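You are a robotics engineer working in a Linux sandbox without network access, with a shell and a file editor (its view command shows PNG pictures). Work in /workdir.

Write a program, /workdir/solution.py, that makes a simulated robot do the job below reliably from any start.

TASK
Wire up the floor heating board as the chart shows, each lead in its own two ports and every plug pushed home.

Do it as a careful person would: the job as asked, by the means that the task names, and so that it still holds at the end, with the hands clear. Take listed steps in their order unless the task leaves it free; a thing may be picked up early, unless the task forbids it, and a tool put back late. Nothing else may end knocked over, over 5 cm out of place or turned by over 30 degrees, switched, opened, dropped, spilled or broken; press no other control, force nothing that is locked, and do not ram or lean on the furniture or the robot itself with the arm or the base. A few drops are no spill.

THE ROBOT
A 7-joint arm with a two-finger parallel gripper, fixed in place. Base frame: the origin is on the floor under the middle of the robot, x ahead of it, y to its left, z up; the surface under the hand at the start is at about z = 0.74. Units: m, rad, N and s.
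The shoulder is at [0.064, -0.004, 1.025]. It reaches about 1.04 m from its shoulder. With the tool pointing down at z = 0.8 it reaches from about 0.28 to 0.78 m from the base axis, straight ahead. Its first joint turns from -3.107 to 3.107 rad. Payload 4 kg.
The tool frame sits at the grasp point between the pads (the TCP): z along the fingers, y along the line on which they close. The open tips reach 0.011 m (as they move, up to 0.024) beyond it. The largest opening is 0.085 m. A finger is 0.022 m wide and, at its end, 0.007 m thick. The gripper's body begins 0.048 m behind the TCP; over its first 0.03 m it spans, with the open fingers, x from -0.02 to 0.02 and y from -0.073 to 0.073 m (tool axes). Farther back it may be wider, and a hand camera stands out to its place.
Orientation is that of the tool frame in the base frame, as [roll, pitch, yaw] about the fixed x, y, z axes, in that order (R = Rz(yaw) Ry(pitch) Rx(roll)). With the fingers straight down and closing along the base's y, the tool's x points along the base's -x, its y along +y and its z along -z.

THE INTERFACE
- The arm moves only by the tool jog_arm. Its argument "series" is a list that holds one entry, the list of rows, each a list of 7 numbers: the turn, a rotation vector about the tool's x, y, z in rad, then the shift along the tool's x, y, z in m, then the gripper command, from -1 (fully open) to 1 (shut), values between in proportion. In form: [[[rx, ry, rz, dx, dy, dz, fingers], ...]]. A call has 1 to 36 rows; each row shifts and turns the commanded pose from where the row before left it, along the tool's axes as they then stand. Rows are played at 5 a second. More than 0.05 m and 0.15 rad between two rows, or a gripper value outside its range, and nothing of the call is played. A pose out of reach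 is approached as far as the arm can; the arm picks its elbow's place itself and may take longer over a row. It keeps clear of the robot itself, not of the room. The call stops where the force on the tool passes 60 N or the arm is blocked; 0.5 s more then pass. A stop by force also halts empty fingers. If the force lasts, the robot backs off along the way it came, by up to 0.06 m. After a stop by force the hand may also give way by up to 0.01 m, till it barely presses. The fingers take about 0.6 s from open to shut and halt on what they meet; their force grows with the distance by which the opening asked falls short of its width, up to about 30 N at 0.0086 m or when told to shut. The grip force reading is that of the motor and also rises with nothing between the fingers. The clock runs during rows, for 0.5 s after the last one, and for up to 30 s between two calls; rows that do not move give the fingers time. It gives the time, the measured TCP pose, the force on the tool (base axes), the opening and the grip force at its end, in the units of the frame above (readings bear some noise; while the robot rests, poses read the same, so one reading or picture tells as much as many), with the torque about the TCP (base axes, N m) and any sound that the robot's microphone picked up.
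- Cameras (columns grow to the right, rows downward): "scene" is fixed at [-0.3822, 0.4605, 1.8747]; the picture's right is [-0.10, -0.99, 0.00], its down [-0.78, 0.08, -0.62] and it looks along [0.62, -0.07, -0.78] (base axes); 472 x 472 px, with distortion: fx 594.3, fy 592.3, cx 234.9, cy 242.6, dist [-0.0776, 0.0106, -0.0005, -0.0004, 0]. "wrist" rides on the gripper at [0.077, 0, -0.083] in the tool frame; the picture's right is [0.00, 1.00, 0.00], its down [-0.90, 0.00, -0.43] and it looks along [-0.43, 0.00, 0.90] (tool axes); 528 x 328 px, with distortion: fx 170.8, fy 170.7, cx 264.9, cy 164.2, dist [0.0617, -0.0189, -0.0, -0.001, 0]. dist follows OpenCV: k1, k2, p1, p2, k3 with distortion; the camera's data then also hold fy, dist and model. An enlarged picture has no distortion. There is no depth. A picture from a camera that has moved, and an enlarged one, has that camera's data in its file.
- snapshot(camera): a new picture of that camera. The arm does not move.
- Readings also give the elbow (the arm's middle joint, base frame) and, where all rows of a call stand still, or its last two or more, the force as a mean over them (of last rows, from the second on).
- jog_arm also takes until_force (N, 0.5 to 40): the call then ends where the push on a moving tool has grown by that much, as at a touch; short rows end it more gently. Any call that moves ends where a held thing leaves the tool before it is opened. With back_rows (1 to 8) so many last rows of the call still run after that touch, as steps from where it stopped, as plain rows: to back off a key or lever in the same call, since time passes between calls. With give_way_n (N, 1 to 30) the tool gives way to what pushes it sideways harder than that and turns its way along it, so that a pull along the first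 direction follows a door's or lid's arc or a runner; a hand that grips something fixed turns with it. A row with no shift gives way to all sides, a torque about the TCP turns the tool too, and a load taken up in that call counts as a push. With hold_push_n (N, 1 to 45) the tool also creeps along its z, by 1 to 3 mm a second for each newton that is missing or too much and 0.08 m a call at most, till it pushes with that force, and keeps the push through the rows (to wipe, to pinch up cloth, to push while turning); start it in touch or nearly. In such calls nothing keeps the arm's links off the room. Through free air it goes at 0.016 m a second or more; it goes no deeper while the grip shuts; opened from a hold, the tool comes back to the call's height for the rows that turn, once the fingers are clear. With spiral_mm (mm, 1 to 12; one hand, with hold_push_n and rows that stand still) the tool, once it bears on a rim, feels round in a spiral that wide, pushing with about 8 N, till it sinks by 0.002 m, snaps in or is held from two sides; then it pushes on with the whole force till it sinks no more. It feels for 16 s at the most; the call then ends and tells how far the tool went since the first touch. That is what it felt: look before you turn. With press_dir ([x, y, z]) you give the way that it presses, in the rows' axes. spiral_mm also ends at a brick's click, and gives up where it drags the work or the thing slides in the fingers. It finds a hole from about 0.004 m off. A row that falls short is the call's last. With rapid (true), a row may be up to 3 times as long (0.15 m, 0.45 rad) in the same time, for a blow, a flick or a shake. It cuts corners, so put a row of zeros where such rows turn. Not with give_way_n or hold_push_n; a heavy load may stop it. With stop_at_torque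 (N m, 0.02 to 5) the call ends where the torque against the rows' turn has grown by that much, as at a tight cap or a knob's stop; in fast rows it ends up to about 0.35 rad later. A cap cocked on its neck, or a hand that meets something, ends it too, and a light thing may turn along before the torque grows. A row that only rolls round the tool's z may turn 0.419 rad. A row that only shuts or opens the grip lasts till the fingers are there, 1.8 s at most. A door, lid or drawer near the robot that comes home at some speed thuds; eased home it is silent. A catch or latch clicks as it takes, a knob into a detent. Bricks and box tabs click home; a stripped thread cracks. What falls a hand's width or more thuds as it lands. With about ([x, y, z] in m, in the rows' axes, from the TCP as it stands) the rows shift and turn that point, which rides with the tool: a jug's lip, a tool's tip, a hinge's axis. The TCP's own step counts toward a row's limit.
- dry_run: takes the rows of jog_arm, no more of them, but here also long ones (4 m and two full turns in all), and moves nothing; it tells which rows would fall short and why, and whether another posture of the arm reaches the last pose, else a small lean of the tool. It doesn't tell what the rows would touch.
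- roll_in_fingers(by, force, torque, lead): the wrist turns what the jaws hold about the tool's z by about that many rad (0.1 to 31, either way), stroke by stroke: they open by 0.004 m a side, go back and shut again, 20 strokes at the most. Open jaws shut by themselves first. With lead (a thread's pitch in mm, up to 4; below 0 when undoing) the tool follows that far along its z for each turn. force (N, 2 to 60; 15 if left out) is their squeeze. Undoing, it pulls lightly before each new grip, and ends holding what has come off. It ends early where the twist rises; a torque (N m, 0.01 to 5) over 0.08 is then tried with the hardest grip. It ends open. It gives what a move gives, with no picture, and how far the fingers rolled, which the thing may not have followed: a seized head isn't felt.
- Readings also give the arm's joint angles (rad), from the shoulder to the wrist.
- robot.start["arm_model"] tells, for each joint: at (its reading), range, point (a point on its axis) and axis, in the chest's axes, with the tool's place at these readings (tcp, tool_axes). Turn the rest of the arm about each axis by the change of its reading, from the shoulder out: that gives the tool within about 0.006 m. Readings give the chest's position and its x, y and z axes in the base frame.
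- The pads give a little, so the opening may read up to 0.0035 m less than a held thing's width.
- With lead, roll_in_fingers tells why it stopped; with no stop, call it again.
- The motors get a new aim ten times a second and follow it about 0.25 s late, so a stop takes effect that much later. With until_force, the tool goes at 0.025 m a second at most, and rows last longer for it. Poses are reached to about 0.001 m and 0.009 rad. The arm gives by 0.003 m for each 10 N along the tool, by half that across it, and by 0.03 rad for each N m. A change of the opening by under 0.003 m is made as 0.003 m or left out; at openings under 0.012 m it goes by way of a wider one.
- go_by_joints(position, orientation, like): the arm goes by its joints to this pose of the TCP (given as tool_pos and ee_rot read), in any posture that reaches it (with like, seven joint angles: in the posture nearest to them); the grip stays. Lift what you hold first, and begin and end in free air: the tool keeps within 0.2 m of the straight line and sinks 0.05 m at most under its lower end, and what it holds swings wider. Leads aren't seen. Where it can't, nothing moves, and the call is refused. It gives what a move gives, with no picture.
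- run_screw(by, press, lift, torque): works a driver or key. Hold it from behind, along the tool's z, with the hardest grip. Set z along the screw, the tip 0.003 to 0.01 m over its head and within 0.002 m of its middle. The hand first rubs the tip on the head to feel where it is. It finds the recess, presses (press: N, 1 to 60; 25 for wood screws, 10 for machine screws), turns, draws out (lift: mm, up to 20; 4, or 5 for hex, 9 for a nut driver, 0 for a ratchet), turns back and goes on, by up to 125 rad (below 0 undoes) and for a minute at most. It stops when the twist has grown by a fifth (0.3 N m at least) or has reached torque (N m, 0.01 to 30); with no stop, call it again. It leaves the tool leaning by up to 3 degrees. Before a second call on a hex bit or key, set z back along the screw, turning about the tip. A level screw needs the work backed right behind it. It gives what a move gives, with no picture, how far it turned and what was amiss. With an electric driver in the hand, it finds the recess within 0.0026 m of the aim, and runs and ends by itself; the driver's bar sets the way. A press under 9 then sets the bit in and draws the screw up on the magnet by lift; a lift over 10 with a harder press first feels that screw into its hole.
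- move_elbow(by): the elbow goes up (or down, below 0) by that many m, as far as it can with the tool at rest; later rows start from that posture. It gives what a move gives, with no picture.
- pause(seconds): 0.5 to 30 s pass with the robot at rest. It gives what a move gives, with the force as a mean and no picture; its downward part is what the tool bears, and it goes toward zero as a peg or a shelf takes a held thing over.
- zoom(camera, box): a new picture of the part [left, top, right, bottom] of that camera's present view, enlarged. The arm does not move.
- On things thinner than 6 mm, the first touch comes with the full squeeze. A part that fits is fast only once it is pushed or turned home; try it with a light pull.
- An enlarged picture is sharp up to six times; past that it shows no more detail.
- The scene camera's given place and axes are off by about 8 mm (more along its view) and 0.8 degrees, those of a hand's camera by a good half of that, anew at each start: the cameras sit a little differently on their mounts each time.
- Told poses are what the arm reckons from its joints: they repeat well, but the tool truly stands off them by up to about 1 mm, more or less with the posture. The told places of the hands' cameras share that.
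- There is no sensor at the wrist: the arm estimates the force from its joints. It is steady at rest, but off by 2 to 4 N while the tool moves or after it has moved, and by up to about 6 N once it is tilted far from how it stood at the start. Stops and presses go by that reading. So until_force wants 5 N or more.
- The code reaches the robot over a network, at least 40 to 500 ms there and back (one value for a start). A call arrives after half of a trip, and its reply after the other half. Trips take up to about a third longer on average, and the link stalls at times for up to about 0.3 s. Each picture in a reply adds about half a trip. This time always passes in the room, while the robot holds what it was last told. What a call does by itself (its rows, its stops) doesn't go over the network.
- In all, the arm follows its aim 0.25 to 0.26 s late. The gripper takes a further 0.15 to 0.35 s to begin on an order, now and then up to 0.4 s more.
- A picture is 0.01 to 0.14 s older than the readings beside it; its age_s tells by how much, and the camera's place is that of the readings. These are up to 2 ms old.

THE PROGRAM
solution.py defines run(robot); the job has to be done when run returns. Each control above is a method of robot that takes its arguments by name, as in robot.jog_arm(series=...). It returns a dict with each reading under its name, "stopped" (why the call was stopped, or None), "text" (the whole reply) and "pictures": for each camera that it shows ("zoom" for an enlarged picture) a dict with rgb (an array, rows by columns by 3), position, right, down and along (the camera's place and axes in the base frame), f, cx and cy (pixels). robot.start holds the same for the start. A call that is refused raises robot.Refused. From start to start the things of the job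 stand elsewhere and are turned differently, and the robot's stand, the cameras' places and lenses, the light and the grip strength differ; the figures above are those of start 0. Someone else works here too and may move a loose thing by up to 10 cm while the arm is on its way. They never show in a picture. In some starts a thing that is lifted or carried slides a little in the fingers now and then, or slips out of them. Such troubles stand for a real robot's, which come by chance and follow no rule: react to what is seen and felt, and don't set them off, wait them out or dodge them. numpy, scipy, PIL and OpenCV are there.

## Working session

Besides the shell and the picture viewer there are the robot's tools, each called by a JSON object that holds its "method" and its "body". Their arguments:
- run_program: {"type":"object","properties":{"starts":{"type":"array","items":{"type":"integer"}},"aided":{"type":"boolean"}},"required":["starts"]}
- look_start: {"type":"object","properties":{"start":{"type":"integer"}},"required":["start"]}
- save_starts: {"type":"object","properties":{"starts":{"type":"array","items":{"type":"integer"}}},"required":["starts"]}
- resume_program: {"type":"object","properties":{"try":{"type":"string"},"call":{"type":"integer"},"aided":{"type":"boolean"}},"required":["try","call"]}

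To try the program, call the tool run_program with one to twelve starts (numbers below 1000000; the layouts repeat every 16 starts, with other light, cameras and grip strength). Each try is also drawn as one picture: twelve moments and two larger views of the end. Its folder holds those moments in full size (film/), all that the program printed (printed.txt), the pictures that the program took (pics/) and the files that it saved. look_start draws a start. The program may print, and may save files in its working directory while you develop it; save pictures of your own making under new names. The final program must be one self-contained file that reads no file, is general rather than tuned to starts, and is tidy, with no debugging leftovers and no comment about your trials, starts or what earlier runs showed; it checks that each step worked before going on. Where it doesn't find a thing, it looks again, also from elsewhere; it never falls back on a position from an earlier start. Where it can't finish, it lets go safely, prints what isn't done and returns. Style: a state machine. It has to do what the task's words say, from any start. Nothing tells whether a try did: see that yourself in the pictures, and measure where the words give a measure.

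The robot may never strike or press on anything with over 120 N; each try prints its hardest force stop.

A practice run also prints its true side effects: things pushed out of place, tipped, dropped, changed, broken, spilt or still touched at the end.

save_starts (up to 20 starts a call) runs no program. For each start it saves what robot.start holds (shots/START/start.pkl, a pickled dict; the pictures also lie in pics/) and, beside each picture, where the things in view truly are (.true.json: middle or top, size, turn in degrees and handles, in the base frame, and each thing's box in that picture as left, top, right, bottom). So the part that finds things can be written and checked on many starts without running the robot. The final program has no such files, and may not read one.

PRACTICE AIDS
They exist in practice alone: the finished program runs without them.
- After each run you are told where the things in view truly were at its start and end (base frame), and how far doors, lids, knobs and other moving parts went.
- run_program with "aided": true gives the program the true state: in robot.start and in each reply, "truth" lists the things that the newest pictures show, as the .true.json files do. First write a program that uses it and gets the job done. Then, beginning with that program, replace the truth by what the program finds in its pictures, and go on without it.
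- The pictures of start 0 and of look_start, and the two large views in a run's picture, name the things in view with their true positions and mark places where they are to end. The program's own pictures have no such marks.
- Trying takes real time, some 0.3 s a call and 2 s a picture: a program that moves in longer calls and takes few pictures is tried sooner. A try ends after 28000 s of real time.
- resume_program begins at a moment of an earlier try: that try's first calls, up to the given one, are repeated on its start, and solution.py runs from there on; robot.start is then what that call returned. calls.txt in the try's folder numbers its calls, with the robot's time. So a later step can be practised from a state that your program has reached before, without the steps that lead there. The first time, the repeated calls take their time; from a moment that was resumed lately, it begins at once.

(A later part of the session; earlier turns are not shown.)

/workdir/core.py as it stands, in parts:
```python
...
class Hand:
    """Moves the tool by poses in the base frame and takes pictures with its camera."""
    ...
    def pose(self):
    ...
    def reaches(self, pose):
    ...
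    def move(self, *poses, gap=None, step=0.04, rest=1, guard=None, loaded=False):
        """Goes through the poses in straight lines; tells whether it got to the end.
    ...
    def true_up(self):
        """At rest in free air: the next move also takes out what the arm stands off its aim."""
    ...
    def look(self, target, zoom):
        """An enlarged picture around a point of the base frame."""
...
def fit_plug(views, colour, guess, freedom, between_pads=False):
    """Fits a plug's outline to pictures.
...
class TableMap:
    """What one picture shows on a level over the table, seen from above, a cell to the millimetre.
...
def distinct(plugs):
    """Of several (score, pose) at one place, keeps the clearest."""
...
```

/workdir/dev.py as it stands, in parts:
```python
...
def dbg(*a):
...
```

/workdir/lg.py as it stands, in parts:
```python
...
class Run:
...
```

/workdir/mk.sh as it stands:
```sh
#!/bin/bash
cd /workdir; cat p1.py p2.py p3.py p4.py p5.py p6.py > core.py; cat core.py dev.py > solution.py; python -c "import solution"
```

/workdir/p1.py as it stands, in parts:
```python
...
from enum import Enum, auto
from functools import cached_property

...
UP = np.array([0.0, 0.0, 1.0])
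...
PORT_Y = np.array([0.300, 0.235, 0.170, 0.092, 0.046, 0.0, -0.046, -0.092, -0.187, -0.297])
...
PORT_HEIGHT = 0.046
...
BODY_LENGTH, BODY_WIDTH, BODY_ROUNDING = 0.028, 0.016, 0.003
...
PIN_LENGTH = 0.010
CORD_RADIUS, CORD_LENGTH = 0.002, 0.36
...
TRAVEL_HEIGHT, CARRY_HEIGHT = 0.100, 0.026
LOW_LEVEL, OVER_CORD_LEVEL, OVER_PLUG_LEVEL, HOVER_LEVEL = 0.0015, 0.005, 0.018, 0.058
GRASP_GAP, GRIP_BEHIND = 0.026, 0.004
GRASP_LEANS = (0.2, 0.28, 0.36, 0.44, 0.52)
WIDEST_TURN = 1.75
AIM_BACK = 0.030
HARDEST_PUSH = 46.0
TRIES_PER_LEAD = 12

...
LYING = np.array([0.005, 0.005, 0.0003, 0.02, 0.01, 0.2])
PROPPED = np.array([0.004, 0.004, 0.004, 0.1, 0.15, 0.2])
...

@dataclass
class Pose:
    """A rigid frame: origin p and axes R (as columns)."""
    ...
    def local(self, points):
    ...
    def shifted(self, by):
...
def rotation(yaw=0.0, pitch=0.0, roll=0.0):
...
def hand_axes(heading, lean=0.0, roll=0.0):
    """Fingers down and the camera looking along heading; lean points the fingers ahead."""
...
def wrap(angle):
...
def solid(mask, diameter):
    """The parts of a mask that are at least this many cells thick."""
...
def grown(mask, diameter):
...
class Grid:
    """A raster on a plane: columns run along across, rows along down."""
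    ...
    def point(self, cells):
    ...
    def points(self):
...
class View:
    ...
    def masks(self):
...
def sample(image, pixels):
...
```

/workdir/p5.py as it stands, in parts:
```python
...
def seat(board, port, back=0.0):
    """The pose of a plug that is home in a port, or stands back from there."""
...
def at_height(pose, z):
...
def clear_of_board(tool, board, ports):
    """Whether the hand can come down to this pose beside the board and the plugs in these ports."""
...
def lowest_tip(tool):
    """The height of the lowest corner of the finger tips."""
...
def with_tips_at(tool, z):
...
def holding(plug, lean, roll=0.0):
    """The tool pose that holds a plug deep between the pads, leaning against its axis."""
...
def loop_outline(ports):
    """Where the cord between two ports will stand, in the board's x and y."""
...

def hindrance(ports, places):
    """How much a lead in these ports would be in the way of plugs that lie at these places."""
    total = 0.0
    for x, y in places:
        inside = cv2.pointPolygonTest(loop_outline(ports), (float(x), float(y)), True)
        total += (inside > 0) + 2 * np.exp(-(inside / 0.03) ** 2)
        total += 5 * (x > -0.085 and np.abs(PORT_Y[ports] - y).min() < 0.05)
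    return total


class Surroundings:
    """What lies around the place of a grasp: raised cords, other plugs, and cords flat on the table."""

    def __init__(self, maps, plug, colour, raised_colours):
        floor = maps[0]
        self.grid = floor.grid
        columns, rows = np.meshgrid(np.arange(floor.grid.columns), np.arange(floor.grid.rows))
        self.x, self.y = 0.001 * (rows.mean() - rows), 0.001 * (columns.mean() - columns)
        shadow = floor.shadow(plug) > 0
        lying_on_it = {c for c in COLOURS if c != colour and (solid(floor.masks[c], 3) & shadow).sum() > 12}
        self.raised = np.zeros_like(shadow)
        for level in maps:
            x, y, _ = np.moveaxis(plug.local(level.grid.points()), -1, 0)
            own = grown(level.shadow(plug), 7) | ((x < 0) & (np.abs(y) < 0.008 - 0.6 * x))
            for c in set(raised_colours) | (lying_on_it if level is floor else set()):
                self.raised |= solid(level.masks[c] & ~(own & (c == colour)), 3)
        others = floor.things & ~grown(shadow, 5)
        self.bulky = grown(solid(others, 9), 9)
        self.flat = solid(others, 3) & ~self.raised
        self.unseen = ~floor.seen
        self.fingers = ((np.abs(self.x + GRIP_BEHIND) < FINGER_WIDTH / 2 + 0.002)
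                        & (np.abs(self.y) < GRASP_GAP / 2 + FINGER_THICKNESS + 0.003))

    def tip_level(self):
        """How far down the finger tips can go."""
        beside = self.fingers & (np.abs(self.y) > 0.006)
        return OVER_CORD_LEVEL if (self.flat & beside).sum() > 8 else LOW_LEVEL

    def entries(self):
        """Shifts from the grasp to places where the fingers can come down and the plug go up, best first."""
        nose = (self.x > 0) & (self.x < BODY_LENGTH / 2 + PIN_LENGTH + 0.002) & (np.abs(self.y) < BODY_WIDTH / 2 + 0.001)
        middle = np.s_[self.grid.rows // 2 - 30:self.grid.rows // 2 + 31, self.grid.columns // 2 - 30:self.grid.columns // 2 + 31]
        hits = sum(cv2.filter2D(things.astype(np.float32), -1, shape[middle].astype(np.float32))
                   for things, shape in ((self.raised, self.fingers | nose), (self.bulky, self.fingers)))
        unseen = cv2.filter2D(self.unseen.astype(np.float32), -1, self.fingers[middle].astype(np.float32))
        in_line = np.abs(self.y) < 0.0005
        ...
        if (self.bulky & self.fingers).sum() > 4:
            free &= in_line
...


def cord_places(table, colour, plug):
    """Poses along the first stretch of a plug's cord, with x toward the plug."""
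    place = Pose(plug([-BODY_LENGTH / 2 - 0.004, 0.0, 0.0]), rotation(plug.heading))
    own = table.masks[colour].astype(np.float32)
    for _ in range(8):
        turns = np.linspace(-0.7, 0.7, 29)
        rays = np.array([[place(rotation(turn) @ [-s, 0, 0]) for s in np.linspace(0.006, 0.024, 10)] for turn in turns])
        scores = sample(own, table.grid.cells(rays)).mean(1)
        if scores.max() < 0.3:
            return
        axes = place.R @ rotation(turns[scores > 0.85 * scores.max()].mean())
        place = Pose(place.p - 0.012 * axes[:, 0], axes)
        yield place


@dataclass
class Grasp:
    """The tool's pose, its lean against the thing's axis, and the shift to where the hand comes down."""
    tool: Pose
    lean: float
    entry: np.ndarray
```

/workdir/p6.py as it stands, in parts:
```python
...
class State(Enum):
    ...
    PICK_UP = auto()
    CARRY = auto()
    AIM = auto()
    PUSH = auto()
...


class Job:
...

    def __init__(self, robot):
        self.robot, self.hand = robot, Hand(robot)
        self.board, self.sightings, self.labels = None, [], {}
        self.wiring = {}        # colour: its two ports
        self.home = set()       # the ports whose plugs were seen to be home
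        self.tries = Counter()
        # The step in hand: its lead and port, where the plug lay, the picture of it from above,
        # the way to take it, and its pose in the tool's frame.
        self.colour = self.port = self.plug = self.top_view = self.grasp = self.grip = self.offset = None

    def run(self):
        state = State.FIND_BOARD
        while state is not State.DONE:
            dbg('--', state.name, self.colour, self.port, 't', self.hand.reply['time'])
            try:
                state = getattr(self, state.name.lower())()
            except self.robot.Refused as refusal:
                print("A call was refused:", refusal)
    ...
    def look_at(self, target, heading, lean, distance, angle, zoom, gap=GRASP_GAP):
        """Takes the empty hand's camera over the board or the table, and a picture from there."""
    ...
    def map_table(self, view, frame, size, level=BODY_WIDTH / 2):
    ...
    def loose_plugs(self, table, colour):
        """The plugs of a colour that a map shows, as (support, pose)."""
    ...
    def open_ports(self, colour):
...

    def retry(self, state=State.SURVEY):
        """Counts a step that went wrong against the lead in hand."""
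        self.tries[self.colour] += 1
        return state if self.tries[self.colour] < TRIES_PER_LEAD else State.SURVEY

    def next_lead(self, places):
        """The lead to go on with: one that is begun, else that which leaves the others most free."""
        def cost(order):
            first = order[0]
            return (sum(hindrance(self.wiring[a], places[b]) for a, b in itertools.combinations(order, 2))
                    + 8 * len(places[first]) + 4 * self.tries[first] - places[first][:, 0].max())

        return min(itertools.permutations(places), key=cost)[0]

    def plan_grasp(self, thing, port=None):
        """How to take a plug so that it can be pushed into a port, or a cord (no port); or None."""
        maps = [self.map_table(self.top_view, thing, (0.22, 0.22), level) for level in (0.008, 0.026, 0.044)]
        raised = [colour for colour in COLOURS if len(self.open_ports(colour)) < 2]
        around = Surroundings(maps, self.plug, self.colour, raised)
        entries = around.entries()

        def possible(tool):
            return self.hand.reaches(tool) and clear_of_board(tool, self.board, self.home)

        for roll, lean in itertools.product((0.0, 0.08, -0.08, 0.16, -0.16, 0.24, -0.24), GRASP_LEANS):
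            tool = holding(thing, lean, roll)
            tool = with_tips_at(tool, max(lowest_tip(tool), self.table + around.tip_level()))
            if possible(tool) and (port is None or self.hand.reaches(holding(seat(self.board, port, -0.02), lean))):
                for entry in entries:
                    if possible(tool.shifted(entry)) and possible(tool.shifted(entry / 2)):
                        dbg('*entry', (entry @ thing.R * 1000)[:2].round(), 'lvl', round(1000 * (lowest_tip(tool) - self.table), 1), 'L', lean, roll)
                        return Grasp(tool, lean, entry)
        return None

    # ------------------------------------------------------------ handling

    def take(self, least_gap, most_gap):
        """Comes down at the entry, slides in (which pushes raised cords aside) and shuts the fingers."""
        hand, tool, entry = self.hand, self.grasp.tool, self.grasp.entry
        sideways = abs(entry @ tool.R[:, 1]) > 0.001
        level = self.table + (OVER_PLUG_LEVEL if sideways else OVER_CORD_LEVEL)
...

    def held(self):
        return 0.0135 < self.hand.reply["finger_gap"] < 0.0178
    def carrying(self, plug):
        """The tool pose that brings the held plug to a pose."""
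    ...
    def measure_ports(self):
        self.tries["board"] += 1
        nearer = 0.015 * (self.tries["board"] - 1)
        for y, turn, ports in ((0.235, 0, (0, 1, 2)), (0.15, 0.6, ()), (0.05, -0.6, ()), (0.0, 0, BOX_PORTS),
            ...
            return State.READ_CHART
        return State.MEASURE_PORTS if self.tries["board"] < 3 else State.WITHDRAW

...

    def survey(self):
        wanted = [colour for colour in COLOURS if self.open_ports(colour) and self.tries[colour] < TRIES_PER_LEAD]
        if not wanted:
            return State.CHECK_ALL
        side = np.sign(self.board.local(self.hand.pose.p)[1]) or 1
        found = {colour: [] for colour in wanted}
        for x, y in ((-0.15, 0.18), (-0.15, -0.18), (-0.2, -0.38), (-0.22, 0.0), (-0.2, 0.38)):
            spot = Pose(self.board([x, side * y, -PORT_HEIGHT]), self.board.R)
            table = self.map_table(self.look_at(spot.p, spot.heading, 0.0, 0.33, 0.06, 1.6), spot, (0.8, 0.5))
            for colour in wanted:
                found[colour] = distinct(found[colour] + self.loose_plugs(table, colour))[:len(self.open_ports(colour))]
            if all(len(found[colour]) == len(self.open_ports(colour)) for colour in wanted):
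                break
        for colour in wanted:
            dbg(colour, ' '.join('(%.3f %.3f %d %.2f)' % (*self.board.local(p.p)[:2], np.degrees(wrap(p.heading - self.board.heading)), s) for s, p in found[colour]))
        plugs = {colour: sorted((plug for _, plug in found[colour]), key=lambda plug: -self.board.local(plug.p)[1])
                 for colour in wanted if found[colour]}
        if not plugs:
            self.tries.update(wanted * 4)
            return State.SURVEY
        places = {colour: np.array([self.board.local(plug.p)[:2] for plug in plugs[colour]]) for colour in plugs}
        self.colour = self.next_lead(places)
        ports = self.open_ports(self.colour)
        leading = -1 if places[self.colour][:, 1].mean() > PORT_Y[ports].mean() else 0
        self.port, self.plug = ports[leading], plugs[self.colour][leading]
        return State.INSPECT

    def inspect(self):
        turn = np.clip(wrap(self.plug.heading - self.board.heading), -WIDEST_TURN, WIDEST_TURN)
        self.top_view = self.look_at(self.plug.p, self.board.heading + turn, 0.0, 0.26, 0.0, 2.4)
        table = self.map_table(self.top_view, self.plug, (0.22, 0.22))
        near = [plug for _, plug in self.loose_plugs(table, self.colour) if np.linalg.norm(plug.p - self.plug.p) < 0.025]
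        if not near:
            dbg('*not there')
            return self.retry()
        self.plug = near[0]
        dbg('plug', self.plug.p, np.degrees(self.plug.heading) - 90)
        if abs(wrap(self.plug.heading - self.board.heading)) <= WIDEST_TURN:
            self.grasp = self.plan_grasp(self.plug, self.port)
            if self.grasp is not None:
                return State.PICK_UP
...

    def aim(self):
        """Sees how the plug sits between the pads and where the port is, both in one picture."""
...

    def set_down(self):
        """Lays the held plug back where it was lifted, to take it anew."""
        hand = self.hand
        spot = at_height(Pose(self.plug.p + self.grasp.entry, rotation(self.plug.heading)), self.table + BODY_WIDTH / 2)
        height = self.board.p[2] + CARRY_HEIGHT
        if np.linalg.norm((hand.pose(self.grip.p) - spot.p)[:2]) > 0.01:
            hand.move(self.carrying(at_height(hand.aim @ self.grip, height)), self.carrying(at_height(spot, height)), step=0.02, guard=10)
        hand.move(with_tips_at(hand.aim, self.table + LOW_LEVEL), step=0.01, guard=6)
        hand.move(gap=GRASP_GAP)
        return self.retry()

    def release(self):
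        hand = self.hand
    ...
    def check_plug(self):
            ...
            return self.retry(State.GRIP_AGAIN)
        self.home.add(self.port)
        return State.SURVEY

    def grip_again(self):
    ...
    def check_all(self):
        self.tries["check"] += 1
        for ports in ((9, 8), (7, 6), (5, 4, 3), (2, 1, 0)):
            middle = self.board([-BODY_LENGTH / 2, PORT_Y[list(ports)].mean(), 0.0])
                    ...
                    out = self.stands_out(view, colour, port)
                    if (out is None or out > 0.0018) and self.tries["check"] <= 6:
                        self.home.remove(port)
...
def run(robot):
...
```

```bash
cd /workdir; python - <<'E'
s=open('p5.py').read()
a=s.index('def hindrance('); b=s.index('class Surroundings:')
s=s[:a]+'''def hindrance(ports, places):
    """How much a lead in these ports is in the way of plugs at these places (the board's x and y)."""
    outline = loop_outline(ports)
    inside = np.array([cv2.pointPolygonTest(outline, (float(x), float(y)), True) for x, y in places])
    from_port = np.abs(places[:, 1:] - PORT_Y[ports]).min(1)
    by_port = np.clip((places[:, 0] + 0.11) / 0.04, 0, 1) * np.exp(-(from_port / 0.045) ** 2)
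    return 0.8 * (inside > 0) + 3 * np.exp(-(inside / 0.03) ** 2) + 4 * by_port


@dataclass(eq=False)
class LoosePlug:
    """A plug on the table; place is its x and y in the board's frame."""
    colour: str
    pose: Pose
    place: np.ndarray


class Layout:
    """The loose plugs, and what follows from their places for the order of the work.

    A plugged lead stands in a loop over the table and hinders the taking of plugs under it, and a
    lead that is lifted drags along those that lie on it.  So upper leads go first, and a plug that
    would end up under a loop is moved to a free spot beforehand."""

    SPOTS = np.array(list(itertools.product(np.arange(-0.21, -0.075, 0.01), np.arange(-0.42, 0.5, 0.01))))

    def __init__(self, board, wiring, home, plugs, maps):
        self.board, self.wiring, self.home, self.plugs = board, wiring, home, plugs
        self.finished = [colour for colour in COLOURS if home >= set(wiring[colour])]
        self.loops = {colour: hindrance(wiring[colour], self.SPOTS) for colour in COLOURS}
        self.under = {(colour, plug): hindrance(wiring[colour], plug.place[None])[0]
                      for colour in COLOURS for plug in plugs}
        crossings = sum((table.crossings() for table in maps), Counter())
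        self.lying_on = {(a, b) for a, b in crossings if crossings[a, b] > crossings[b, a] and a not in self.finished}
        columns, rows = maps[0].grid.cells(board(np.pad(self.SPOTS, ((0, 0), (0, 1))))).round().astype(int).T
        self.cords = {colour: grown(solid(np.any([table.masks[colour] for table in maps], 0), 3), 35)[rows, columns]
                      for colour in COLOURS}
        self.drawbacks = {plug: self.spot_drawbacks(plug) for plug in plugs}

    def plugs_of(self, colour):
        return sorted((plug for plug in self.plugs if plug.colour == colour), key=lambda plug: -plug.place[1])

    def spot_drawbacks(self, plug):
        """For each spot, what speaks against laying this plug there as things now lie."""
        total = sum(1.5 * self.cords[colour] for colour in COLOURS if colour != plug.colour)
        total = total + sum(self.loops[colour] for colour in self.finished)
        for other in self.plugs:
            if other is not plug:
                total += 6 * np.exp(-(np.linalg.norm((self.SPOTS - other.place) / [0.055, 0.042], axis=1)) ** 4)
        far_ends = [other.place for other in self.plugs_of(plug.colour) if other is not plug]
        far_ends += [np.array([-0.07, PORT_Y[port]]) for port in self.wiring[plug.colour] if port in self.home]
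        for end in far_ends:
            apart = (self.SPOTS[:, 1] - end[1]) * np.sign(plug.place[1] - end[1])
            total += 3 * (apart < 0.05) + 3 * (np.linalg.norm(self.SPOTS - end, axis=1) > 0.24)
        return total

    def best_spot(self, plug, start, earlier=()):
        """The cost and place of the best spot for a plug that is at start and has to wait for earlier leads."""
        costs = self.drawbacks[plug] + sum(self.loops[colour] for colour in earlier)
        costs = costs + 10 * np.linalg.norm(self.SPOTS - start, axis=1)
        return costs.min(), self.SPOTS[costs.argmin()]

    def waiting(self, plug, earlier, movable):
        """What it costs that a plug waits for the earlier leads, and the spot to move it to, or None."""
        staying = sum(self.under[colour, plug] for colour in earlier)
        moving, spot = self.best_spot(plug, plug.place, earlier)
        moving += 1.0 + 0.5 * any(lower == plug.colour for _, lower in self.lying_on)
        return (moving, spot) if moving < staying and plug.colour in movable else (staying, None)

    def next_step(self, setbacks, movable):
        """The plug to take next, with its port, or else with the spot that it is to be moved to."""
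        def cost(order):
            total = 20 * (setbacks[order[0]] // 4) + 12 * self.home.isdisjoint(self.wiring[order[0]])
            total += 5 * sum((later, sooner) in self.lying_on for sooner, later in itertools.combinations(order, 2))
            return total + sum(waiting(plug, frozenset(order[:order.index(plug.colour)]))[0] for plug in self.plugs)

        waiting = cache(lambda plug, earlier: self.waiting(plug, earlier, movable))
        order = min(itertools.permutations(sorted({plug.colour for plug in self.plugs})), key=cost)
        dbg('order', order, round(cost(order), 1), self.lying_on)
        for plug in self.plugs:
            spot = waiting(plug, frozenset(order[:order.index(plug.colour)]))[1]
            if spot is not None and self.under[order[0], plug] > 0.5:
                return plug, None, spot
        return *self.first_end(order[0], setbacks[order[0]] % 4 > 1), None

    def first_end(self, colour, other_way):
        """The plug and port to begin with, so that the lead's other plug is neither dragged nor covered."""
        def strain(span):
            return 3 * max(0.06 - span, 0) + max(span - 0.22, 0)

        plugs, ports = self.plugs_of(colour), [port for port in self.wiring[colour] if port not in self.home]
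        if len(plugs) < 2:
            return plugs[0], min(ports, key=lambda port: abs(PORT_Y[port] - plugs[0].place[1]))
        left_first = strain(PORT_Y[ports[0]] - plugs[1].place[1]) <= strain(plugs[0].place[1] - PORT_Y[ports[1]])
        end = int(left_first == other_way)
        return plugs[end], ports[end]


'''+s[b:]
a=s.index('    def entries(self):'); b=s.index('def cord_places')
s=s[:a]+'''    def entries(self, tolerance):
        """Shifts from the grasp to places where the fingers can come down and the plug go up, best first.

        tolerance is the number of cells of other things that may be in the way."""
        def count(things, shape):
            row, column = self.grid.rows // 2, self.grid.columns // 2
            kernel = shape[row - 30:row + 31, column - 30:column + 31]
            return cv2.filter2D(things.astype(np.float32), -1, kernel.astype(np.float32))

        nose = (self.x > 0) & (self.x < BODY_LENGTH / 2 + PIN_LENGTH + 0.002) & (np.abs(self.y) < 0.009)
        hits = count(self.raised, self.fingers | nose) + count(self.bulky, self.fingers)
        in_line = np.abs(self.y) < 0.0005
        free = (hits < tolerance) & (count(self.unseen, self.fingers) < 0.3 * self.fingers.sum())
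        free &= (np.abs(self.x) < 0.075) & (np.abs(self.y) < 0.065)
        if (self.bulky & self.fingers).sum() > tolerance:
            free &= in_line
        cost = np.where(self.x < 0, -self.x, 1.5 * self.x) + np.where(in_line, 0.0, 0.025 + 1.5 * np.abs(self.y))
        cost += 0.001 * hits.round()
        cells = np.argwhere(free)[np.argsort(cost[free])][:3000:3, ::-1]
        return self.grid.point(cells) - self.grid.point([self.grid.columns // 2, self.grid.rows // 2])


'''+s[b:]
a=s.index('def cord_places'); b=s.index('@dataclass\nclass Grasp')
s=s[:a]+'''def cord_places(table, colour, plug):
    """Poses along a plug's cord, a centimetre apart, with x toward the plug."""
    place = Pose(plug([-BODY_LENGTH / 2 - 0.004, 0.0, 0.0]), rotation(plug.heading))
    own, turns = table.masks[colour].astype(np.float32), np.linspace(-0.7, 0.7, 29)
    for _ in range(20):
        rays = np.array([[place(rotation(turn) @ [-s, 0, 0]) for s in np.linspace(0.006, 0.024, 10)] for turn in turns])
        scores = sample(own, table.grid.cells(rays)).mean(1)
        if scores.max() < 0.2:
            return
        axes = place.R @ rotation(turns[scores > 0.85 * scores.max()].mean())
        place = Pose(place.p - 0.01 * axes[:, 0], axes)
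        yield place


def cord_is_alone(maps, colour, place):
    """Whether the fingers would meet nothing but the one cord at this place."""
    patch = maps[0].grid.cells(Grid(place.p, place.R[:, 0], place.R[:, 1], (0.028, 0.036), 0.001).points())

    def count(mask):
        return sample(mask.astype(np.float32), patch).sum()

    others = sum(count(solid(table.masks[c], 3)) for table in maps for c in COLOURS if c != colour)
    return others < 10 and 60 < count(maps[0].masks[colour]) < 200 and count(~maps[0].seen) < 100


'''+s[b:]
open('p5.py','w').write(s)

s=open('p1.py').read()
s=s.replace("from functools import cached_property","from functools import cache, cached_property")
s=s.replace("GRASP_GAP, GRIP_BEHIND = 0.026, 0.004","GRASP_GAP, CORD_GAP, GRIP_BEHIND = 0.026, 0.016, 0.004")
s=s.replace("TRIES_PER_LEAD = 12","SETBACKS_PER_PLUG, MOVES_PER_LEAD = 16, 4")
open('p1.py','w').write(s)

s=open('p6.py').read()
a=s.index('    def __init__(self, robot):'); b=s.index('    def run(self):')
s=s[:a]+'''    def __init__(self, robot):
        self.robot, self.hand = robot, Hand(robot)
        self.board, self.sightings, self.labels = None, [], {}
        self.wiring = {}            # colour: its two ports
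        self.home = set()           # the ports whose plugs were seen to be home
        self.rounds = Counter()     # how often each state was entered
        self.setbacks = Counter()   # colour: steps that went wrong since its last plug went home
        self.moves = Counter()      # colour: how often its plugs were moved out of the way
        self.balked = []            # where the fingers came down in vain
        # The step in hand: the table as last surveyed, the plug, and its port or the spot to move it to.
        self.layout = self.loose = self.colour = self.port = self.spot = None
        # The plug's pose, a picture of it from above, the way to take it, its pose in the tool's frame,
        # and where the port was seen to be, relative to its reckoned place.
        self.plug = self.top_view = self.grasp = self.grip = self.offset = None

'''+s[b:]
s=s.replace('''            try:
                state = getattr''','''            self.rounds[state] += 1
            try:
                state = getattr''')
a=s.index('    def retry(self'); b=s.index('    # ------------------------------------------------------------ handling')
s=s[:a]+'''    def retry(self, state=State.SURVEY):
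        """Counts a step that went wrong against the lead in hand."""
        self.setbacks[self.colour] += 1
        return state if self.setbacks[self.colour] < SETBACKS_PER_PLUG else State.SURVEY

    def lying_at(self, place, heading):
        return Pose(self.board([*place, BODY_WIDTH / 2 - PORT_HEIGHT]), rotation(heading))

    def possible(self, tool):
        return self.hand.reaches(tool) and clear_of_board(tool, self.board, self.home)

    def plan_grasp(self):
        """How to take the plug so that it can be brought to its port or its spot; or None."""
        maps = [self.map_table(self.top_view, self.plug, (0.22, 0.22), level) for level in MAP_LEVELS]
        around = Surroundings(maps, self.plug, self.colour, [c for c in COLOURS if len(self.open_ports(c)) < 2])
        entries = [entry for entry in around.entries(4 + 40 * (self.setbacks[self.colour] // 3))
                   if all(np.linalg.norm(self.plug.p + entry - place) > 0.012 for place in self.balked)]
        goal = self.spot or seat(self.board, self.port, -0.02)
        level = self.table + around.tip_level()
        for roll, lean in itertools.product(GRASP_ROLLS, GRASP_LEANS):
            tool = holding(self.plug, lean, roll)
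            tool = with_tips_at(tool, max(lowest_tip(tool), level))
            if self.possible(tool) and self.hand.reaches(holding(goal, lean)):
                for entry in entries:
                    if self.possible(tool.shifted(entry)) and self.possible(tool.shifted(entry / 2)):
                        dbg('*entry', (entry @ self.plug.R * 1000)[:2].round(), 'lvl', round(1000 * (lowest_tip(tool) - self.table), 1), 'L', lean, roll)
                        return Grasp(tool, lean, entry)
        return None

    def plan_pull(self):
        """A tool pose on a free stretch of the plug's cord, and that at the end of the pull; or None."""
        view = self.hand.look(self.plug.p, 1.4)
        maps = [self.map_table(view, self.plug, (0.4, 0.4), level) for level in (CORD_RADIUS, *MAP_LEVELS[1:])]
        for steps, place in enumerate(cord_places(maps[0], self.colour, self.plug)):
            astray = wrap(place.heading - self.board.heading)
            facing = astray if abs(astray) < np.pi / 2 else wrap(astray + np.pi)
            turned = np.clip(facing - astray, -WIDEST_TURN, WIDEST_TURN)
            pull = min(0.05 + 0.01 * steps, 0.12) * place.R[:, 0] + 0.02 * self.board.R[:, 0]
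            end = np.clip(self.board.local(place.p - pull)[:2], [-0.27, -0.45], [-0.14, 0.5])
            for lean in (0.0, *GRASP_LEANS):
                tools = [with_tips_at(holding(thing, lean), self.table + level) for thing, level in (
                    (Pose(place.p, rotation(self.board.heading + facing)), 0.0005),
                    (self.lying_at(end, self.board.heading + turned), OVER_CORD_LEVEL))]
                if all(map(self.possible, tools)) and cord_is_alone(maps, self.colour, place):
                    dbg('*pull', steps, self.board.local(place.p)[:2].round(3), end.round(3), np.degrees([astray, facing, turned]).round())
                    return tools
        return None

'''+s[b:]
a=s.index('    def take(self'); b=s.index('    def held(self)')
s=s[:a]+'''    def take(self):
        """Comes down at the entry, slides in (which pushes raised cords aside) and shuts the fingers."""
        hand, tool, entry = self.hand, self.grasp.tool, self.grasp.entry
        sideways = abs(entry @ tool.R[:, 1]) > 0.001
        level = self.table + (OVER_PLUG_LEVEL if sideways else OVER_CORD_LEVEL)
        slide = with_tips_at(tool, max(level, lowest_tip(tool)))
        there = hand.move(with_tips_at(tool, self.table + HOVER_LEVEL).shifted(entry), step=0.02)
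        hand.true_up()
        there = there and hand.move(slide.shifted(entry), slide, tool, step=0.01, guard=11)
        if there or np.linalg.norm(hand.pose.p - tool.p) < 0.003:
            hand.move(gap=0.0, rest=2, loaded=True)
            dbg('gap', hand.reply['finger_gap'], (hand.pose.p - tool.p) * 1000)
            if self.held():
                return True
            hand.move(gap=GRASP_GAP)
        return False

    def haul(self, *poses):
        """Carries the plug through these poses; a cord that catches gets a second, firmer pull."""
        return any(self.held() and self.hand.move(*poses, step=0.02, rest=2, guard=guard) for guard in (12, 20))

    def lift(self, height):
        """Takes the plug back out to where the fingers came down, and up to this height."""
        lifted = self.hand.aim.shifted(0.005 * UP)
        clear = lifted.shifted(self.grasp.entry)
        return self.haul(lifted, clear, clear.shifted((height - clear(self.grip.p)[2]) * UP))

'''+s[b:]
s=s.replace('''        self.tries["board"] += 1
        nearer = 0.015 * (self.tries["board"] - 1)''','''        nearer = 0.015 * (self.rounds[State.MEASURE_PORTS] - 1)''')
s=s.replace('self.tries["board"] < 3','self.rounds[State.MEASURE_PORTS] < 3')
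a=s.index('    def survey(self):'); b=s.index('    def aim(self):')
s=s[:a]+'''    def survey(self):
        wanted = [c for c in COLOURS if self.open_ports(c) and self.setbacks[c] < SETBACKS_PER_PLUG]
        if not wanted:
            return State.CHECK_ALL
        side = np.sign(self.board.local(self.hand.pose.p)[1]) or 1
        found, maps = {colour: [] for colour in wanted}, []
        for x, y in ((-0.15, 0.18), (-0.15, -0.18), (-0.2, -0.38), (-0.22, 0.0), (-0.2, 0.38)):
            view = self.look_at(self.board([x, side * y, -PORT_HEIGHT]), self.board.heading, 0.0, 0.33, 0.06, 1.6)
            maps.append(self.map_table(view, self.lying_at((-0.17, 0.0), self.board.heading), (1.3, 0.34)))
            for colour in wanted:
                found[colour] = distinct(found[colour] + self.loose_plugs(maps[-1], colour))[:len(self.open_ports(colour))]
            if all(len(found[colour]) == len(self.open_ports(colour)) for colour in wanted):
                break
        for colour in wanted:
            dbg(colour, ' '.join('(%.3f %.3f %d %.2f)' % (*self.board.local(p.p)[:2], np.degrees(wrap(p.heading - self.board.heading)), s) for s, p in found[colour]))
        plugs = [LoosePlug(colour, pose, self.board.local(pose.p)[:2]) for colour in wanted for _, pose in found[colour]]
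        if not plugs:
            self.setbacks.update(wanted * 6)
            return State.SURVEY
        self.layout = Layout(self.board, self.wiring, self.home, plugs, maps)
        movable = {colour for colour in wanted if self.moves[colour] < MOVES_PER_LEAD}
        self.loose, self.port, place = self.layout.next_step(self.setbacks, movable)
        self.colour, self.plug, self.spot = self.loose.colour, self.loose.pose, None
        if place is not None:
            self.moves[self.colour] += 1
            along = self.lying_at(place, 0.0).p - self.plug([-0.2, 0.0, 0.0])
            turn = np.clip(wrap(np.arctan2(along[1], along[0]) - self.board.heading), -1.0, 1.0)
            self.spot = self.lying_at(place, self.board.heading + turn)
            dbg('*park', self.loose.place.round(3), place.round(3), round(np.degrees(turn)))
        return State.INSPECT

    def inspect(self):
        turn = np.clip(wrap(self.plug.heading - self.board.heading), -WIDEST_TURN, WIDEST_TURN)
        self.top_view = self.look_at(self.plug.p, self.board.heading + turn, 0.0, 0.26, 0.0, 2.4)
        table = self.map_table(self.top_view, self.plug, (0.22, 0.22))
        near = [plug for _, plug in self.loose_plugs(table, self.colour) if np.linalg.norm(plug.p - self.plug.p) < 0.025]
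        if not near:
            dbg('*not there')
            return self.retry()
        self.plug = near[0]
        dbg('plug', self.plug.p, np.degrees(self.plug.heading) - 90)
        if abs(wrap(self.plug.heading - self.board.heading)) <= WIDEST_TURN and self.setbacks[self.colour] % 4 < 3:
            self.grasp = self.plan_grasp()
            if self.grasp is not None:
                return State.PICK_UP
        return State.PULL_CLEAR

    def pull_clear(self):
        """Draws a plug that can't be taken as it lies into the open by its cord, turning it toward the board."""
        hand, plan = self.hand, self.plan_pull()
        if plan is not None:
            start, end = plan
            hand.move(*(with_tips_at(start, z) for z in (self.board.p[2] + TRAVEL_HEIGHT, self.table + HOVER_LEVEL)),
                      gap=CORD_GAP, step=0.03)
            hand.true_up()
            hand.move(start, step=0.01, guard=8)
            hand.move(gap=0.0, rest=2, loaded=True)
            dbg('gap', hand.reply['finger_gap'], (hand.pose.p - start.p) * 1000)
            if 0.001 < hand.reply["finger_gap"] < 2.4 * CORD_RADIUS:
                hand.move(with_tips_at(start, self.table + OVER_CORD_LEVEL), end, step=0.01, guard=11)
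            hand.move(gap=CORD_GAP)
        return self.retry()

    def pick_up(self):
        hand, tool = self.hand, self.grasp.tool
        if not hand.move(*(with_tips_at(tool, z) for z in (self.board.p[2] + TRAVEL_HEIGHT, self.table + HOVER_LEVEL)), step=0.03):
            return self.retry()
        views = [self.top_view, hand.look(self.plug.p, 3.4)]
        plug, support = fit_plug(views, self.colour, self.plug, PROPPED)
        if plug.p[2] < self.table + BODY_WIDTH / 2 + 0.0006:
            plug, support = fit_plug(views, self.colour, self.plug, LYING)
        dbg('hover', self.plug.local(plug.p) * 1000, plug.pitch, support)
        self.plug = plug
        self.grasp = self.plan_grasp() if support > 0.3 else None
        if self.grasp is None:
            return self.retry()
        if not self.take():
            self.balked.append(plug.p + self.grasp.entry)
            return self.retry()
        self.grip = Pose(hand.pose.local(plug.p) * [1, 0, 1], hand_axes(0.0, self.grasp.lean).T)
        return State.CARRY if self.spot is None else State.MOVE_ASIDE

    def move_aside(self):
        """Lays the held plug on its spot, out of the way of the leads that go in before it."""
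        height = self.spot.p[2] + ASIDE_LIFT
        if not (self.lift(height) and self.haul(self.carrying(at_height(self.spot, height)))):
            return State.SET_DOWN
        self.lay_down()
        return State.SURVEY

    def carry(self):
        hand = self.hand
        over = seat(self.board, self.port, AIM_BACK + 0.012).shifted(CARRY_HEIGHT * UP)
        arrived = self.lift(over.p[2]) and self.haul(self.carrying(over), self.carrying(seat(self.board, self.port, AIM_BACK)))
        dbg('gap', hand.reply['finger_gap'], 'F', hand.force, (hand.pose.p - hand.aim.p) * 1000, hand.reply['joint angles'])
        return State.AIM if arrived and self.held() else State.SET_DOWN

'''+s[b:]
a=s.index('    def set_down(self):'); b=s.index('    def release(self):')
s=s[:a]+'''    def set_down(self):
        """Lays the plug, if it is still held, on the nearest free spot, to take it anew."""
        if self.held():
            plug = self.hand.aim @ self.grip
            spot = self.lying_at(self.layout.best_spot(self.loose, self.board.local(plug.p)[:2])[1], plug.heading)
            height = self.board.p[2] + CARRY_HEIGHT
            dbg('*spot', self.board.local(plug.p)[:2].round(3), self.board.local(spot.p)[:2].round(3))
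            self.haul(self.carrying(at_height(plug, height)), self.carrying(at_height(spot, height)))
        self.lay_down()
        return self.retry()

'''+s[b:]
s=s.replace('''    def held(self):''','''    def lay_down(self):
        if self.held():
            self.hand.move(with_tips_at(self.hand.aim, self.table + LOW_LEVEL), step=0.01, guard=8)
        self.hand.move(gap=GRASP_GAP)

    def held(self):''')
s=s.replace("    CARRY = auto()\n","    MOVE_ASIDE = auto()\n    CARRY = auto()\n")
s=s.replace('''        self.home.add(self.port)
        return State.SURVEY''','''        self.home.add(self.port)
        self.setbacks[self.colour], self.balked = 0, []
        return State.SURVEY''')
s=s.replace('''        self.tries["check"] += 1
''','').replace('self.tries["check"] <= 6','self.rounds[State.CHECK_ALL] <= 6')
open('p6.py','w').write(s)
s=open('p1.py').read()
s=s.replace("GRASP_LEANS = (0.2, 0.28, 0.36, 0.44, 0.52)\n","GRASP_LEANS = (0.2, 0.28, 0.36, 0.44, 0.52)\nGRASP_ROLLS = (0.0, 0.08, -0.08, 0.16, -0.16, 0.24, -0.24)\nMAP_LEVELS = (0.008, 0.026, 0.044)\nASIDE_LIFT = 0.024\n")
open('p1.py','w').write(s)
E
./mk.sh; grep -n "tries" p6.py
cat > t8.py <<'E'
from lg import *
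import re,time
W={'red':[0,3],'blue':[1,5],'yellow':[2,4],'green':[7,8],'black':[6,9]}
for r in ['009_start0','009_start1','010_start2','010_start3']+['011_start%d'%i for i in range(4,10)]:
    R=Run(r); txt=open(f'runs/{r}/dbg.txt').read()
    a=int(re.search(r'\[(\d+)\] -- SURVEY',txt).group(1)); b=int(re.search(r'\[(\d+)\] -- INSPECT',txt).group(1))
    t=time.time()
    fr=Pose(R.board([-0.17,0,-0.038]),R.board.R)
    maps=[TableMap(R.V[i],R.board,fr,(1.3,0.34),[]) for i in R.V if a<i<=b]
    plugs=[]
    for c in COLOURS:
        f=[]
        for m in maps:
            f+=[(s,p) for p,s in (fit_plug([m.view],c,q,LYING) for _,q in m.plugs(c)) if s>0.35]
        plugs+=[LoosePlug(c,p,R.board.local(p.p)[:2]) for s,p in distinct(f)[:2]]
    t1=time.time()-t
    home=set(); out=[]; moves=Counter()
    for k in range(20):
        if not plugs: break
        L=Layout(R.board,W,home,plugs,maps)
        L.lying_on={(a,b) for a,b in L.lying_on if home.isdisjoint(W[a]) and home.isdisjoint(W[b])}
        p,port,spot=L.next_step(Counter(),{c for c in COLOURS if moves[c]<4})
        if spot is None:
            h=sum(L.under[c,p] for c in L.finished)
            home.add(port); plugs=[q for q in plugs if q is not p]; out.append('%s%d'%(p.colour[:3],port)+('!%.1f'%h if h>0.5 else ''))
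        else: out.append('[%s %d,%d>%d,%d]'%(p.colour[:3],*np.round(p.place*100),*np.round(spot*100))); p.place=spot; moves[p.colour]+=1
    print(r,' '.join(out),'%.1f %.1f'%(t1,time.time()-t-t1))
E
python t8.py
```

```text
128:        entries = [entry for entry in around.entries(4 + 40 * (self.setbacks[self.colour] // 3))
136:                for entry in entries:
009_start0 [blu -12,25>-17,31] red0 red3 yel2!1.7 yel4 [bla -7,-22>-9,-27] [bla -7,-11>-18,-6] gre7 gre8 bla6 bla9 blu5 blu1 1.5 1.2
009_start1 [blu -14,27>-17,31] red0 red3 [yel -4,-4>-14,-3] bla6 bla9 blu1 blu5!0.9 yel2 yel4!1.2 gre7!1.3 gre8 1.4 1.0
010_start2 [yel -5,11>-20,7] red3 red0 yel2 yel4 [bla -7,-10>-11,-4] [bla -6,-21>-15,-24] gre7 gre8 bla6 bla9 blu5!2.1 blu1 1.4 1.1
010_start3 [red -9,1>-16,0] [red -12,13>-20,19] yel2 yel4 [gre -6,-28>-11,-34] bla6 bla9 blu5 blu1 red3 red0 gre7 gre8 1.6 1.1
011_start4 [blu -7,16>-21,19] [blu -13,26>-18,30] red0 [yel -9,5>-11,5] red3 yel2 yel4 [bla -6,-12>-11,-4] gre7 gre8 bla6 bla9!1.5 blu1 blu5 1.5 1.2
011_start5 [blu -14,25>-19,29] [blu -11,14>-21,18] red0 red3 yel2!1.4 yel4 bla6 bla9 blu1 blu5 gre7!1.4 gre8 1.5 1.0
011_start6 [blu -9,29>-12,34] [yel -5,6>-11,3] red0 red3 yel2 yel4 [bla -13,-9>-16,-6] [bla -13,-20>-18,-22] gre7 gre8 bla6 bla9 blu5 blu1 2.0 1.2
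011_start7 [red -7,2>-15,-1] [red -6,13>-18,22] [blu -9,19>-10,24] yel2 yel4 [gre -10,-29>-12,-33] bla6 bla9 blu5 blu1 red3 red0 gre7 gre8 1.8 1.2
011_start8 [blu -14,28>-17,31] [blu -16,17>-21,18] [yel -7,12>-12,7] red0 red3 yel2 yel4 blu1 blu5 [gre -8,-29>-12,-32] bla6 bla9 gre7 gre8 1.5 1.2
011_start9 [blu -5,29>-12,34] red0 [yel -6,5>-11,5] red3 yel2 yel4 [bla -7,-10>-11,-4] [bla -5,-21>-20,-22] gre7 gre8 bla6 bla9 blu5 blu1 1.6 1.3
```

{"method": "run_program", "body": {"starts": [22,25,16,17,18,20]}}

```text
start 22: the program ran to its end; ended at 734 s after 359 calls; force stops 0; side effects: none; picture: runs/012_start22/film.png
truly, at the start (base frame, m): red lead middle [0.233, 0.311, 0.742]; red plug middle [0.302, 0.412, 0.748], turned -62.0 degrees; red plug middle [0.355, 0.313, 0.748], turned -62.0 degrees; blue lead middle [0.081, 0.569, 0.743]; blue plug middle [0.131, 0.68, 0.748], turned -51.0 degrees; blue plug middle [0.201, 0.593, 0.748], turned -51.0 degrees; yellow lead middle [0.331, 0.347, 0.743]; yellow plug middle [0.387, 0.456, 0.748], turned -55.0 degrees; yellow plug middle [0.452, 0.365, 0.748], turned -55.0 degrees; green lead middle [0.458, 0.135, 0.744]; green plug middle [0.483, 0.255, 0.748], turned -39.0 degrees; green plug middle [0.57, 0.185, 0.748], turned -39.0 degrees; black lead middle [0.397, 0.18, 0.743]; black plug middle [0.434, 0.296, 0.748], turned -45.0 degrees; black plug middle [0.513, 0.217, 0.748], turned -45.0 degrees
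truly, at the end (base frame, m): red lead middle [0.249, 0.513, 0.762]; red plug middle [0.244, 0.654, 0.785], turned -44.0 degrees; red plug middle [0.391, 0.508, 0.785], turned -46.0 degrees; blue lead middle [0.309, 0.461, 0.762]; blue plug middle [0.29, 0.608, 0.786], turned -45.0 degrees; blue plug middle [0.456, 0.442, 0.785], turned -45.0 degrees; yellow lead middle [0.306, 0.444, 0.763]; yellow plug middle [0.336, 0.563, 0.785], turned -45.0 degrees; yellow plug middle [0.424, 0.475, 0.785], turned -45.0 degrees; green lead middle [0.48, 0.269, 0.763]; green plug middle [0.521, 0.377, 0.785], turned -45.0 degrees; green plug middle [0.589, 0.31, 0.785], turned -45.0 degrees; black lead middle [0.514, 0.257, 0.771]; black plug middle [0.489, 0.409, 0.785], turned -44.0 degrees; black plug middle [0.666, 0.232, 0.786], turned -45.0 degrees; wiring chart middle [0.586, 0.695, 0.873], turned -41.0 degrees
All ten plugs are home.

start 25: the program ran to its end; ended at 688 s after 393 calls; force stops 0; side effects: none; picture: runs/012_start25/film.png
truly, at the start (base frame, m): red lead middle [0.321, 0.181, 0.743]; red plug middle [0.323, 0.299, 0.748], turned -32.0 degrees; red plug middle [0.424, 0.251, 0.748], turned -29.0 degrees; blue lead middle [0.159, 0.442, 0.743]; blue plug middle [0.156, 0.564, 0.748], turned -25.0 degrees; blue plug middle [0.257, 0.516, 0.748], turned -25.0 degrees; yellow lead middle [0.378, 0.222, 0.743]; yellow plug middle [0.421, 0.338, 0.748], turned -49.0 degrees; yellow plug middle [0.495, 0.253, 0.748], turned -44.0 degrees; green lead middle [0.474, 0.035, 0.744]; green plug middle [0.49, 0.156, 0.748], turned -33.0 degrees; green plug middle [0.581, 0.093, 0.748], turned -34.0 degrees; black lead middle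 [0.503, 0.104, 0.743]; black plug middle [0.525, 0.224, 0.748], turned -38.0 degrees; black plug middle [0.614, 0.156, 0.748], turned -38.0 degrees
truly, at the end (base frame, m): red lead middle [0.286, 0.405, 0.762]; red plug middle [0.28, 0.548, 0.785], turned -44.0 degrees; red plug middle [0.427, 0.402, 0.785], turned -45.0 degrees; blue lead middle [0.343, 0.353, 0.768]; blue plug middle [0.326, 0.502, 0.785], turned -45.0 degrees; blue plug middle [0.492, 0.337, 0.785], turned -45.0 degrees; yellow lead middle [0.342, 0.338, 0.762]; yellow plug middle [0.372, 0.457, 0.785], turned -45.0 degrees; yellow plug middle [0.459, 0.369, 0.785], turned -45.0 degrees; green lead middle [0.514, 0.185, 0.759]; green plug middle [0.557, 0.271, 0.785], turned -45.0 degrees; green plug middle [0.624, 0.204, 0.785], turned -45.0 degrees; black lead middle [0.544, 0.164, 0.765]; black plug middle [0.524, 0.304, 0.785], turned -45.0 degrees; black plug middle [0.702, 0.127, 0.785], turned -46.0 degrees
All ten plugs are home.

start 16: the program ran to its end; ended at 610 s after 361 calls; force stops 0; side effects: none; picture: runs/012_start16/film.png
truly, at the start (base frame, m): red lead middle [0.299, 0.287, 0.744]; red plug middle [0.366, 0.392, 0.748], turned -57.0 degrees; red plug middle [0.42, 0.291, 0.748], turned -60.0 degrees; blue lead middle [0.146, 0.467, 0.743]; blue plug middle [0.213, 0.569, 0.748], turned -60.0 degrees; blue plug middle [0.268, 0.472, 0.748], turned -60.0 degrees; yellow lead middle [0.388, 0.269, 0.743]; yellow plug middle [0.459, 0.369, 0.748], turned -63.0 degrees; yellow plug middle [0.51, 0.269, 0.748], turned -63.0 degrees; green lead middle [0.516, 0.024, 0.742]; green plug middle [0.583, 0.128, 0.748], turned -52.0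 degrees; green plug middle [0.626, 0.047, 0.748], turned -52.0 degrees; black lead middle [0.527, 0.135, 0.743]; black plug middle [0.563, 0.251, 0.748], turned -44.0 degrees; black plug middle [0.643, 0.173, 0.748], turned -44.0 degrees
truly, at the end (base frame, m): red lead middle [0.322, 0.441, 0.762]; red plug middle [0.315, 0.584, 0.785], turned -44.0 degrees; red plug middle [0.462, 0.437, 0.785], turned -45.0 degrees; blue lead middle [0.378, 0.388, 0.769]; blue plug middle [0.361, 0.538, 0.785], turned -45.0 degrees; blue plug middle [0.527, 0.372, 0.785], turned -46.0 degrees; yellow lead middle [0.377, 0.373, 0.762]; yellow plug middle [0.407, 0.491, 0.785], turned -45.0 degrees; yellow plug middle [0.495, 0.404, 0.785], turned -45.0 degrees; green lead middle [0.551, 0.198, 0.762]; green plug middle [0.592, 0.306, 0.785], turned -45.0 degrees; green plug middle [0.659, 0.239, 0.785], turned -45.0 degrees; black lead middle [0.584, 0.186, 0.77]; black plug middle [0.56, 0.339, 0.785], turned -44.0 degrees; black plug middle [0.737, 0.162, 0.785], turned -45.0 degrees; wiring chart middle [0.68, 0.673, 0.873], turned -47.0 degrees
All ten plugs are home.

start 17: the program ran to its end; ended at 591 s after 333 calls; force stops 0; side effects: none; picture: runs/012_start17/film.png
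truly, at the start (base frame, m): red lead middle [0.424, 0.18, 0.741]; red plug middle [0.408, 0.301, 0.748], turned -20.0 degrees; red plug middle [0.513, 0.263, 0.748], turned -20.0 degrees; blue lead middle [0.377, 0.322, 0.743]; blue plug middle [0.355, 0.442, 0.748], turned -17.0 degrees; blue plug middle [0.462, 0.41, 0.748], turned -17.0 degrees; yellow lead middle [0.602, 0.171, 0.743]; yellow plug middle [0.642, 0.286, 0.748], turned -46.0 degrees; yellow plug middle [0.719, 0.206, 0.748], turned -46.0 degrees; green lead middle [0.657, -0.045, 0.742]; green plug middle [0.712, 0.064, 0.748], turned -54.0 degrees; green plug middle [0.778, -0.026, 0.748], turned -54.0 degrees; black lead middle [0.652, 0.11, 0.744]; black plug middle [0.682, 0.235, 0.748], turned -37.0 degrees; black plug middle [0.758, 0.152, 0.748], turned -36.0 degrees
truly, at the end (base frame, m): red lead middle [0.443, 0.397, 0.761]; red plug middle [0.421, 0.548, 0.785], turned -44.0 degrees; red plug middle [0.568, 0.401, 0.785], turned -45.0 degrees; blue lead middle [0.479, 0.364, 0.763]; blue plug middle [0.467, 0.502, 0.785], turned -45.0 degrees; blue plug middle [0.633, 0.337, 0.785], turned -45.0 degrees; yellow lead middle [0.482, 0.339, 0.763]; yellow plug middle [0.513, 0.456, 0.785], turned -45.0 degrees; yellow plug middle [0.601, 0.369, 0.785], turned -45.0 degrees; green lead middle [0.658, 0.162, 0.764]; green plug middle [0.698, 0.271, 0.785], turned -45.0 degrees; green plug middle [0.765, 0.204, 0.785], turned -45.0 degrees; black lead middle [0.683, 0.193, 0.777]; black plug middle [0.665, 0.304, 0.785], turned -48.0 degrees; black plug middle [0.842, 0.126, 0.785], turned -47.0 degrees
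All ten plugs are home.

start 18: the program ran to its end; ended at 651 s after 368 calls; force stops 0; side effects: none; picture: runs/012_start18/film.png
truly, at the start (base frame, m): red lead middle [0.392, 0.228, 0.742]; red plug middle [0.381, 0.35, 0.748], turned -23.0 degrees; red plug middle [0.486, 0.306, 0.748], turned -22.0 degrees; blue lead middle [0.259, 0.459, 0.743]; blue plug middle [0.294, 0.576, 0.748], turned -44.0 degrees; blue plug middle [0.375, 0.499, 0.748], turned -44.0 degrees; yellow lead middle [0.439, 0.312, 0.743]; yellow plug middle [0.497, 0.42, 0.748], turned -56.0 degrees; yellow plug middle [0.559, 0.327, 0.748], turned -56.0 degrees; green lead middle [0.637, 0.038, 0.744]; green plug middle [0.646, 0.162, 0.748], turned -32.0 degrees; green plug middle [0.741, 0.099, 0.748], turned -32.0 degrees; black lead middle [0.597, 0.145, 0.743]; black plug middle [0.633, 0.262, 0.748], turned -44.0 degrees; black plug middle [0.713, 0.184, 0.748], turned -44.0 degrees
truly, at the end (base frame, m): red lead middle [0.389, 0.442, 0.764]; red plug middle [0.386, 0.584, 0.785], turned -44.0 degrees; red plug middle [0.532, 0.436, 0.785], turned -46.0 degrees; blue lead middle [0.448, 0.389, 0.769]; blue plug middle [0.432, 0.538, 0.785], turned -45.0 degrees; blue plug middle [0.598, 0.372, 0.785], turned -45.0 degrees; yellow lead middle [0.448, 0.373, 0.762]; yellow plug middle [0.477, 0.491, 0.785], turned -45.0 degrees; yellow plug middle [0.565, 0.404, 0.785], turned -45.0 degrees; green lead middle [0.621, 0.199, 0.762]; green plug middle [0.663, 0.307, 0.785], turned -45.0 degrees; green plug middle [0.729, 0.239, 0.785], turned -45.0 degrees; black lead middle [0.655, 0.186, 0.77]; black plug middle [0.63, 0.339, 0.785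], turned -45.0 degrees; black plug middle [0.808, 0.162, 0.785], turned -45.0 degrees
All ten plugs are home.

start 20: the program ran to its end; ended at 530 s after 317 calls; force stops 0; side effects: none; picture: runs/012_start20/film.png
truly, at the start (base frame, m): red lead middle [0.311, 0.234, 0.742]; red plug middle [0.388, 0.33, 0.748], turned -66.0 degrees; red plug middle [0.433, 0.228, 0.748], turned -66.0 degrees; blue lead middle [0.297, 0.334, 0.743]; blue plug middle [0.297, 0.43, 0.748], turned -10.0 degrees; blue plug middle [0.407, 0.41, 0.748], turned -10.0 degrees; yellow lead middle [0.461, 0.2, 0.743]; yellow plug middle [0.473, 0.322, 0.748], turned -33.0 degrees; yellow plug middle [0.567, 0.261, 0.748], turned -33.0 degrees; green lead middle [0.505, 0.03, 0.741]; green plug middle [0.576, 0.13, 0.748], turned -62.0 degrees; green plug middle [0.627, 0.03, 0.748], turned -63.0 degrees; black lead middle [0.58, 0.097, 0.743]; black plug middle [0.615, 0.214, 0.748], turned -44.0 degrees; black plug middle [0.696, 0.136, 0.748], turned -44.0 degrees
truly, at the end (base frame, m): red lead middle [0.351, 0.412, 0.763]; red plug middle [0.35, 0.548, 0.785], turned -45.0 degrees; red plug middle [0.497, 0.402, 0.785], turned -46.0 degrees; blue lead middle [0.407, 0.369, 0.766]; blue plug middle [0.397, 0.502, 0.785], turned -44.0 degrees; blue plug middle [0.562, 0.337, 0.785], turned -46.0 degrees; yellow lead middle [0.419, 0.332, 0.764]; yellow plug middle [0.442, 0.456, 0.785], turned -45.0 degrees; yellow plug middle [0.53, 0.369, 0.785], turned -45.0 degrees; green lead middle [0.587, 0.162, 0.763]; green plug middle [0.627, 0.271, 0.785], turned -45.0 degrees; green plug middle [0.695, 0.204, 0.785], turned -45.0 degrees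; black lead middle [0.622, 0.153, 0.762]; black plug middle [0.595, 0.304, 0.785], turned -45.0 degrees; black plug middle [0.773, 0.126, 0.785], turned -45.0 degrees; wiring chart middle [0.753, 0.5, 0.873], turned -43.0 degrees
All ten plugs are home.
```

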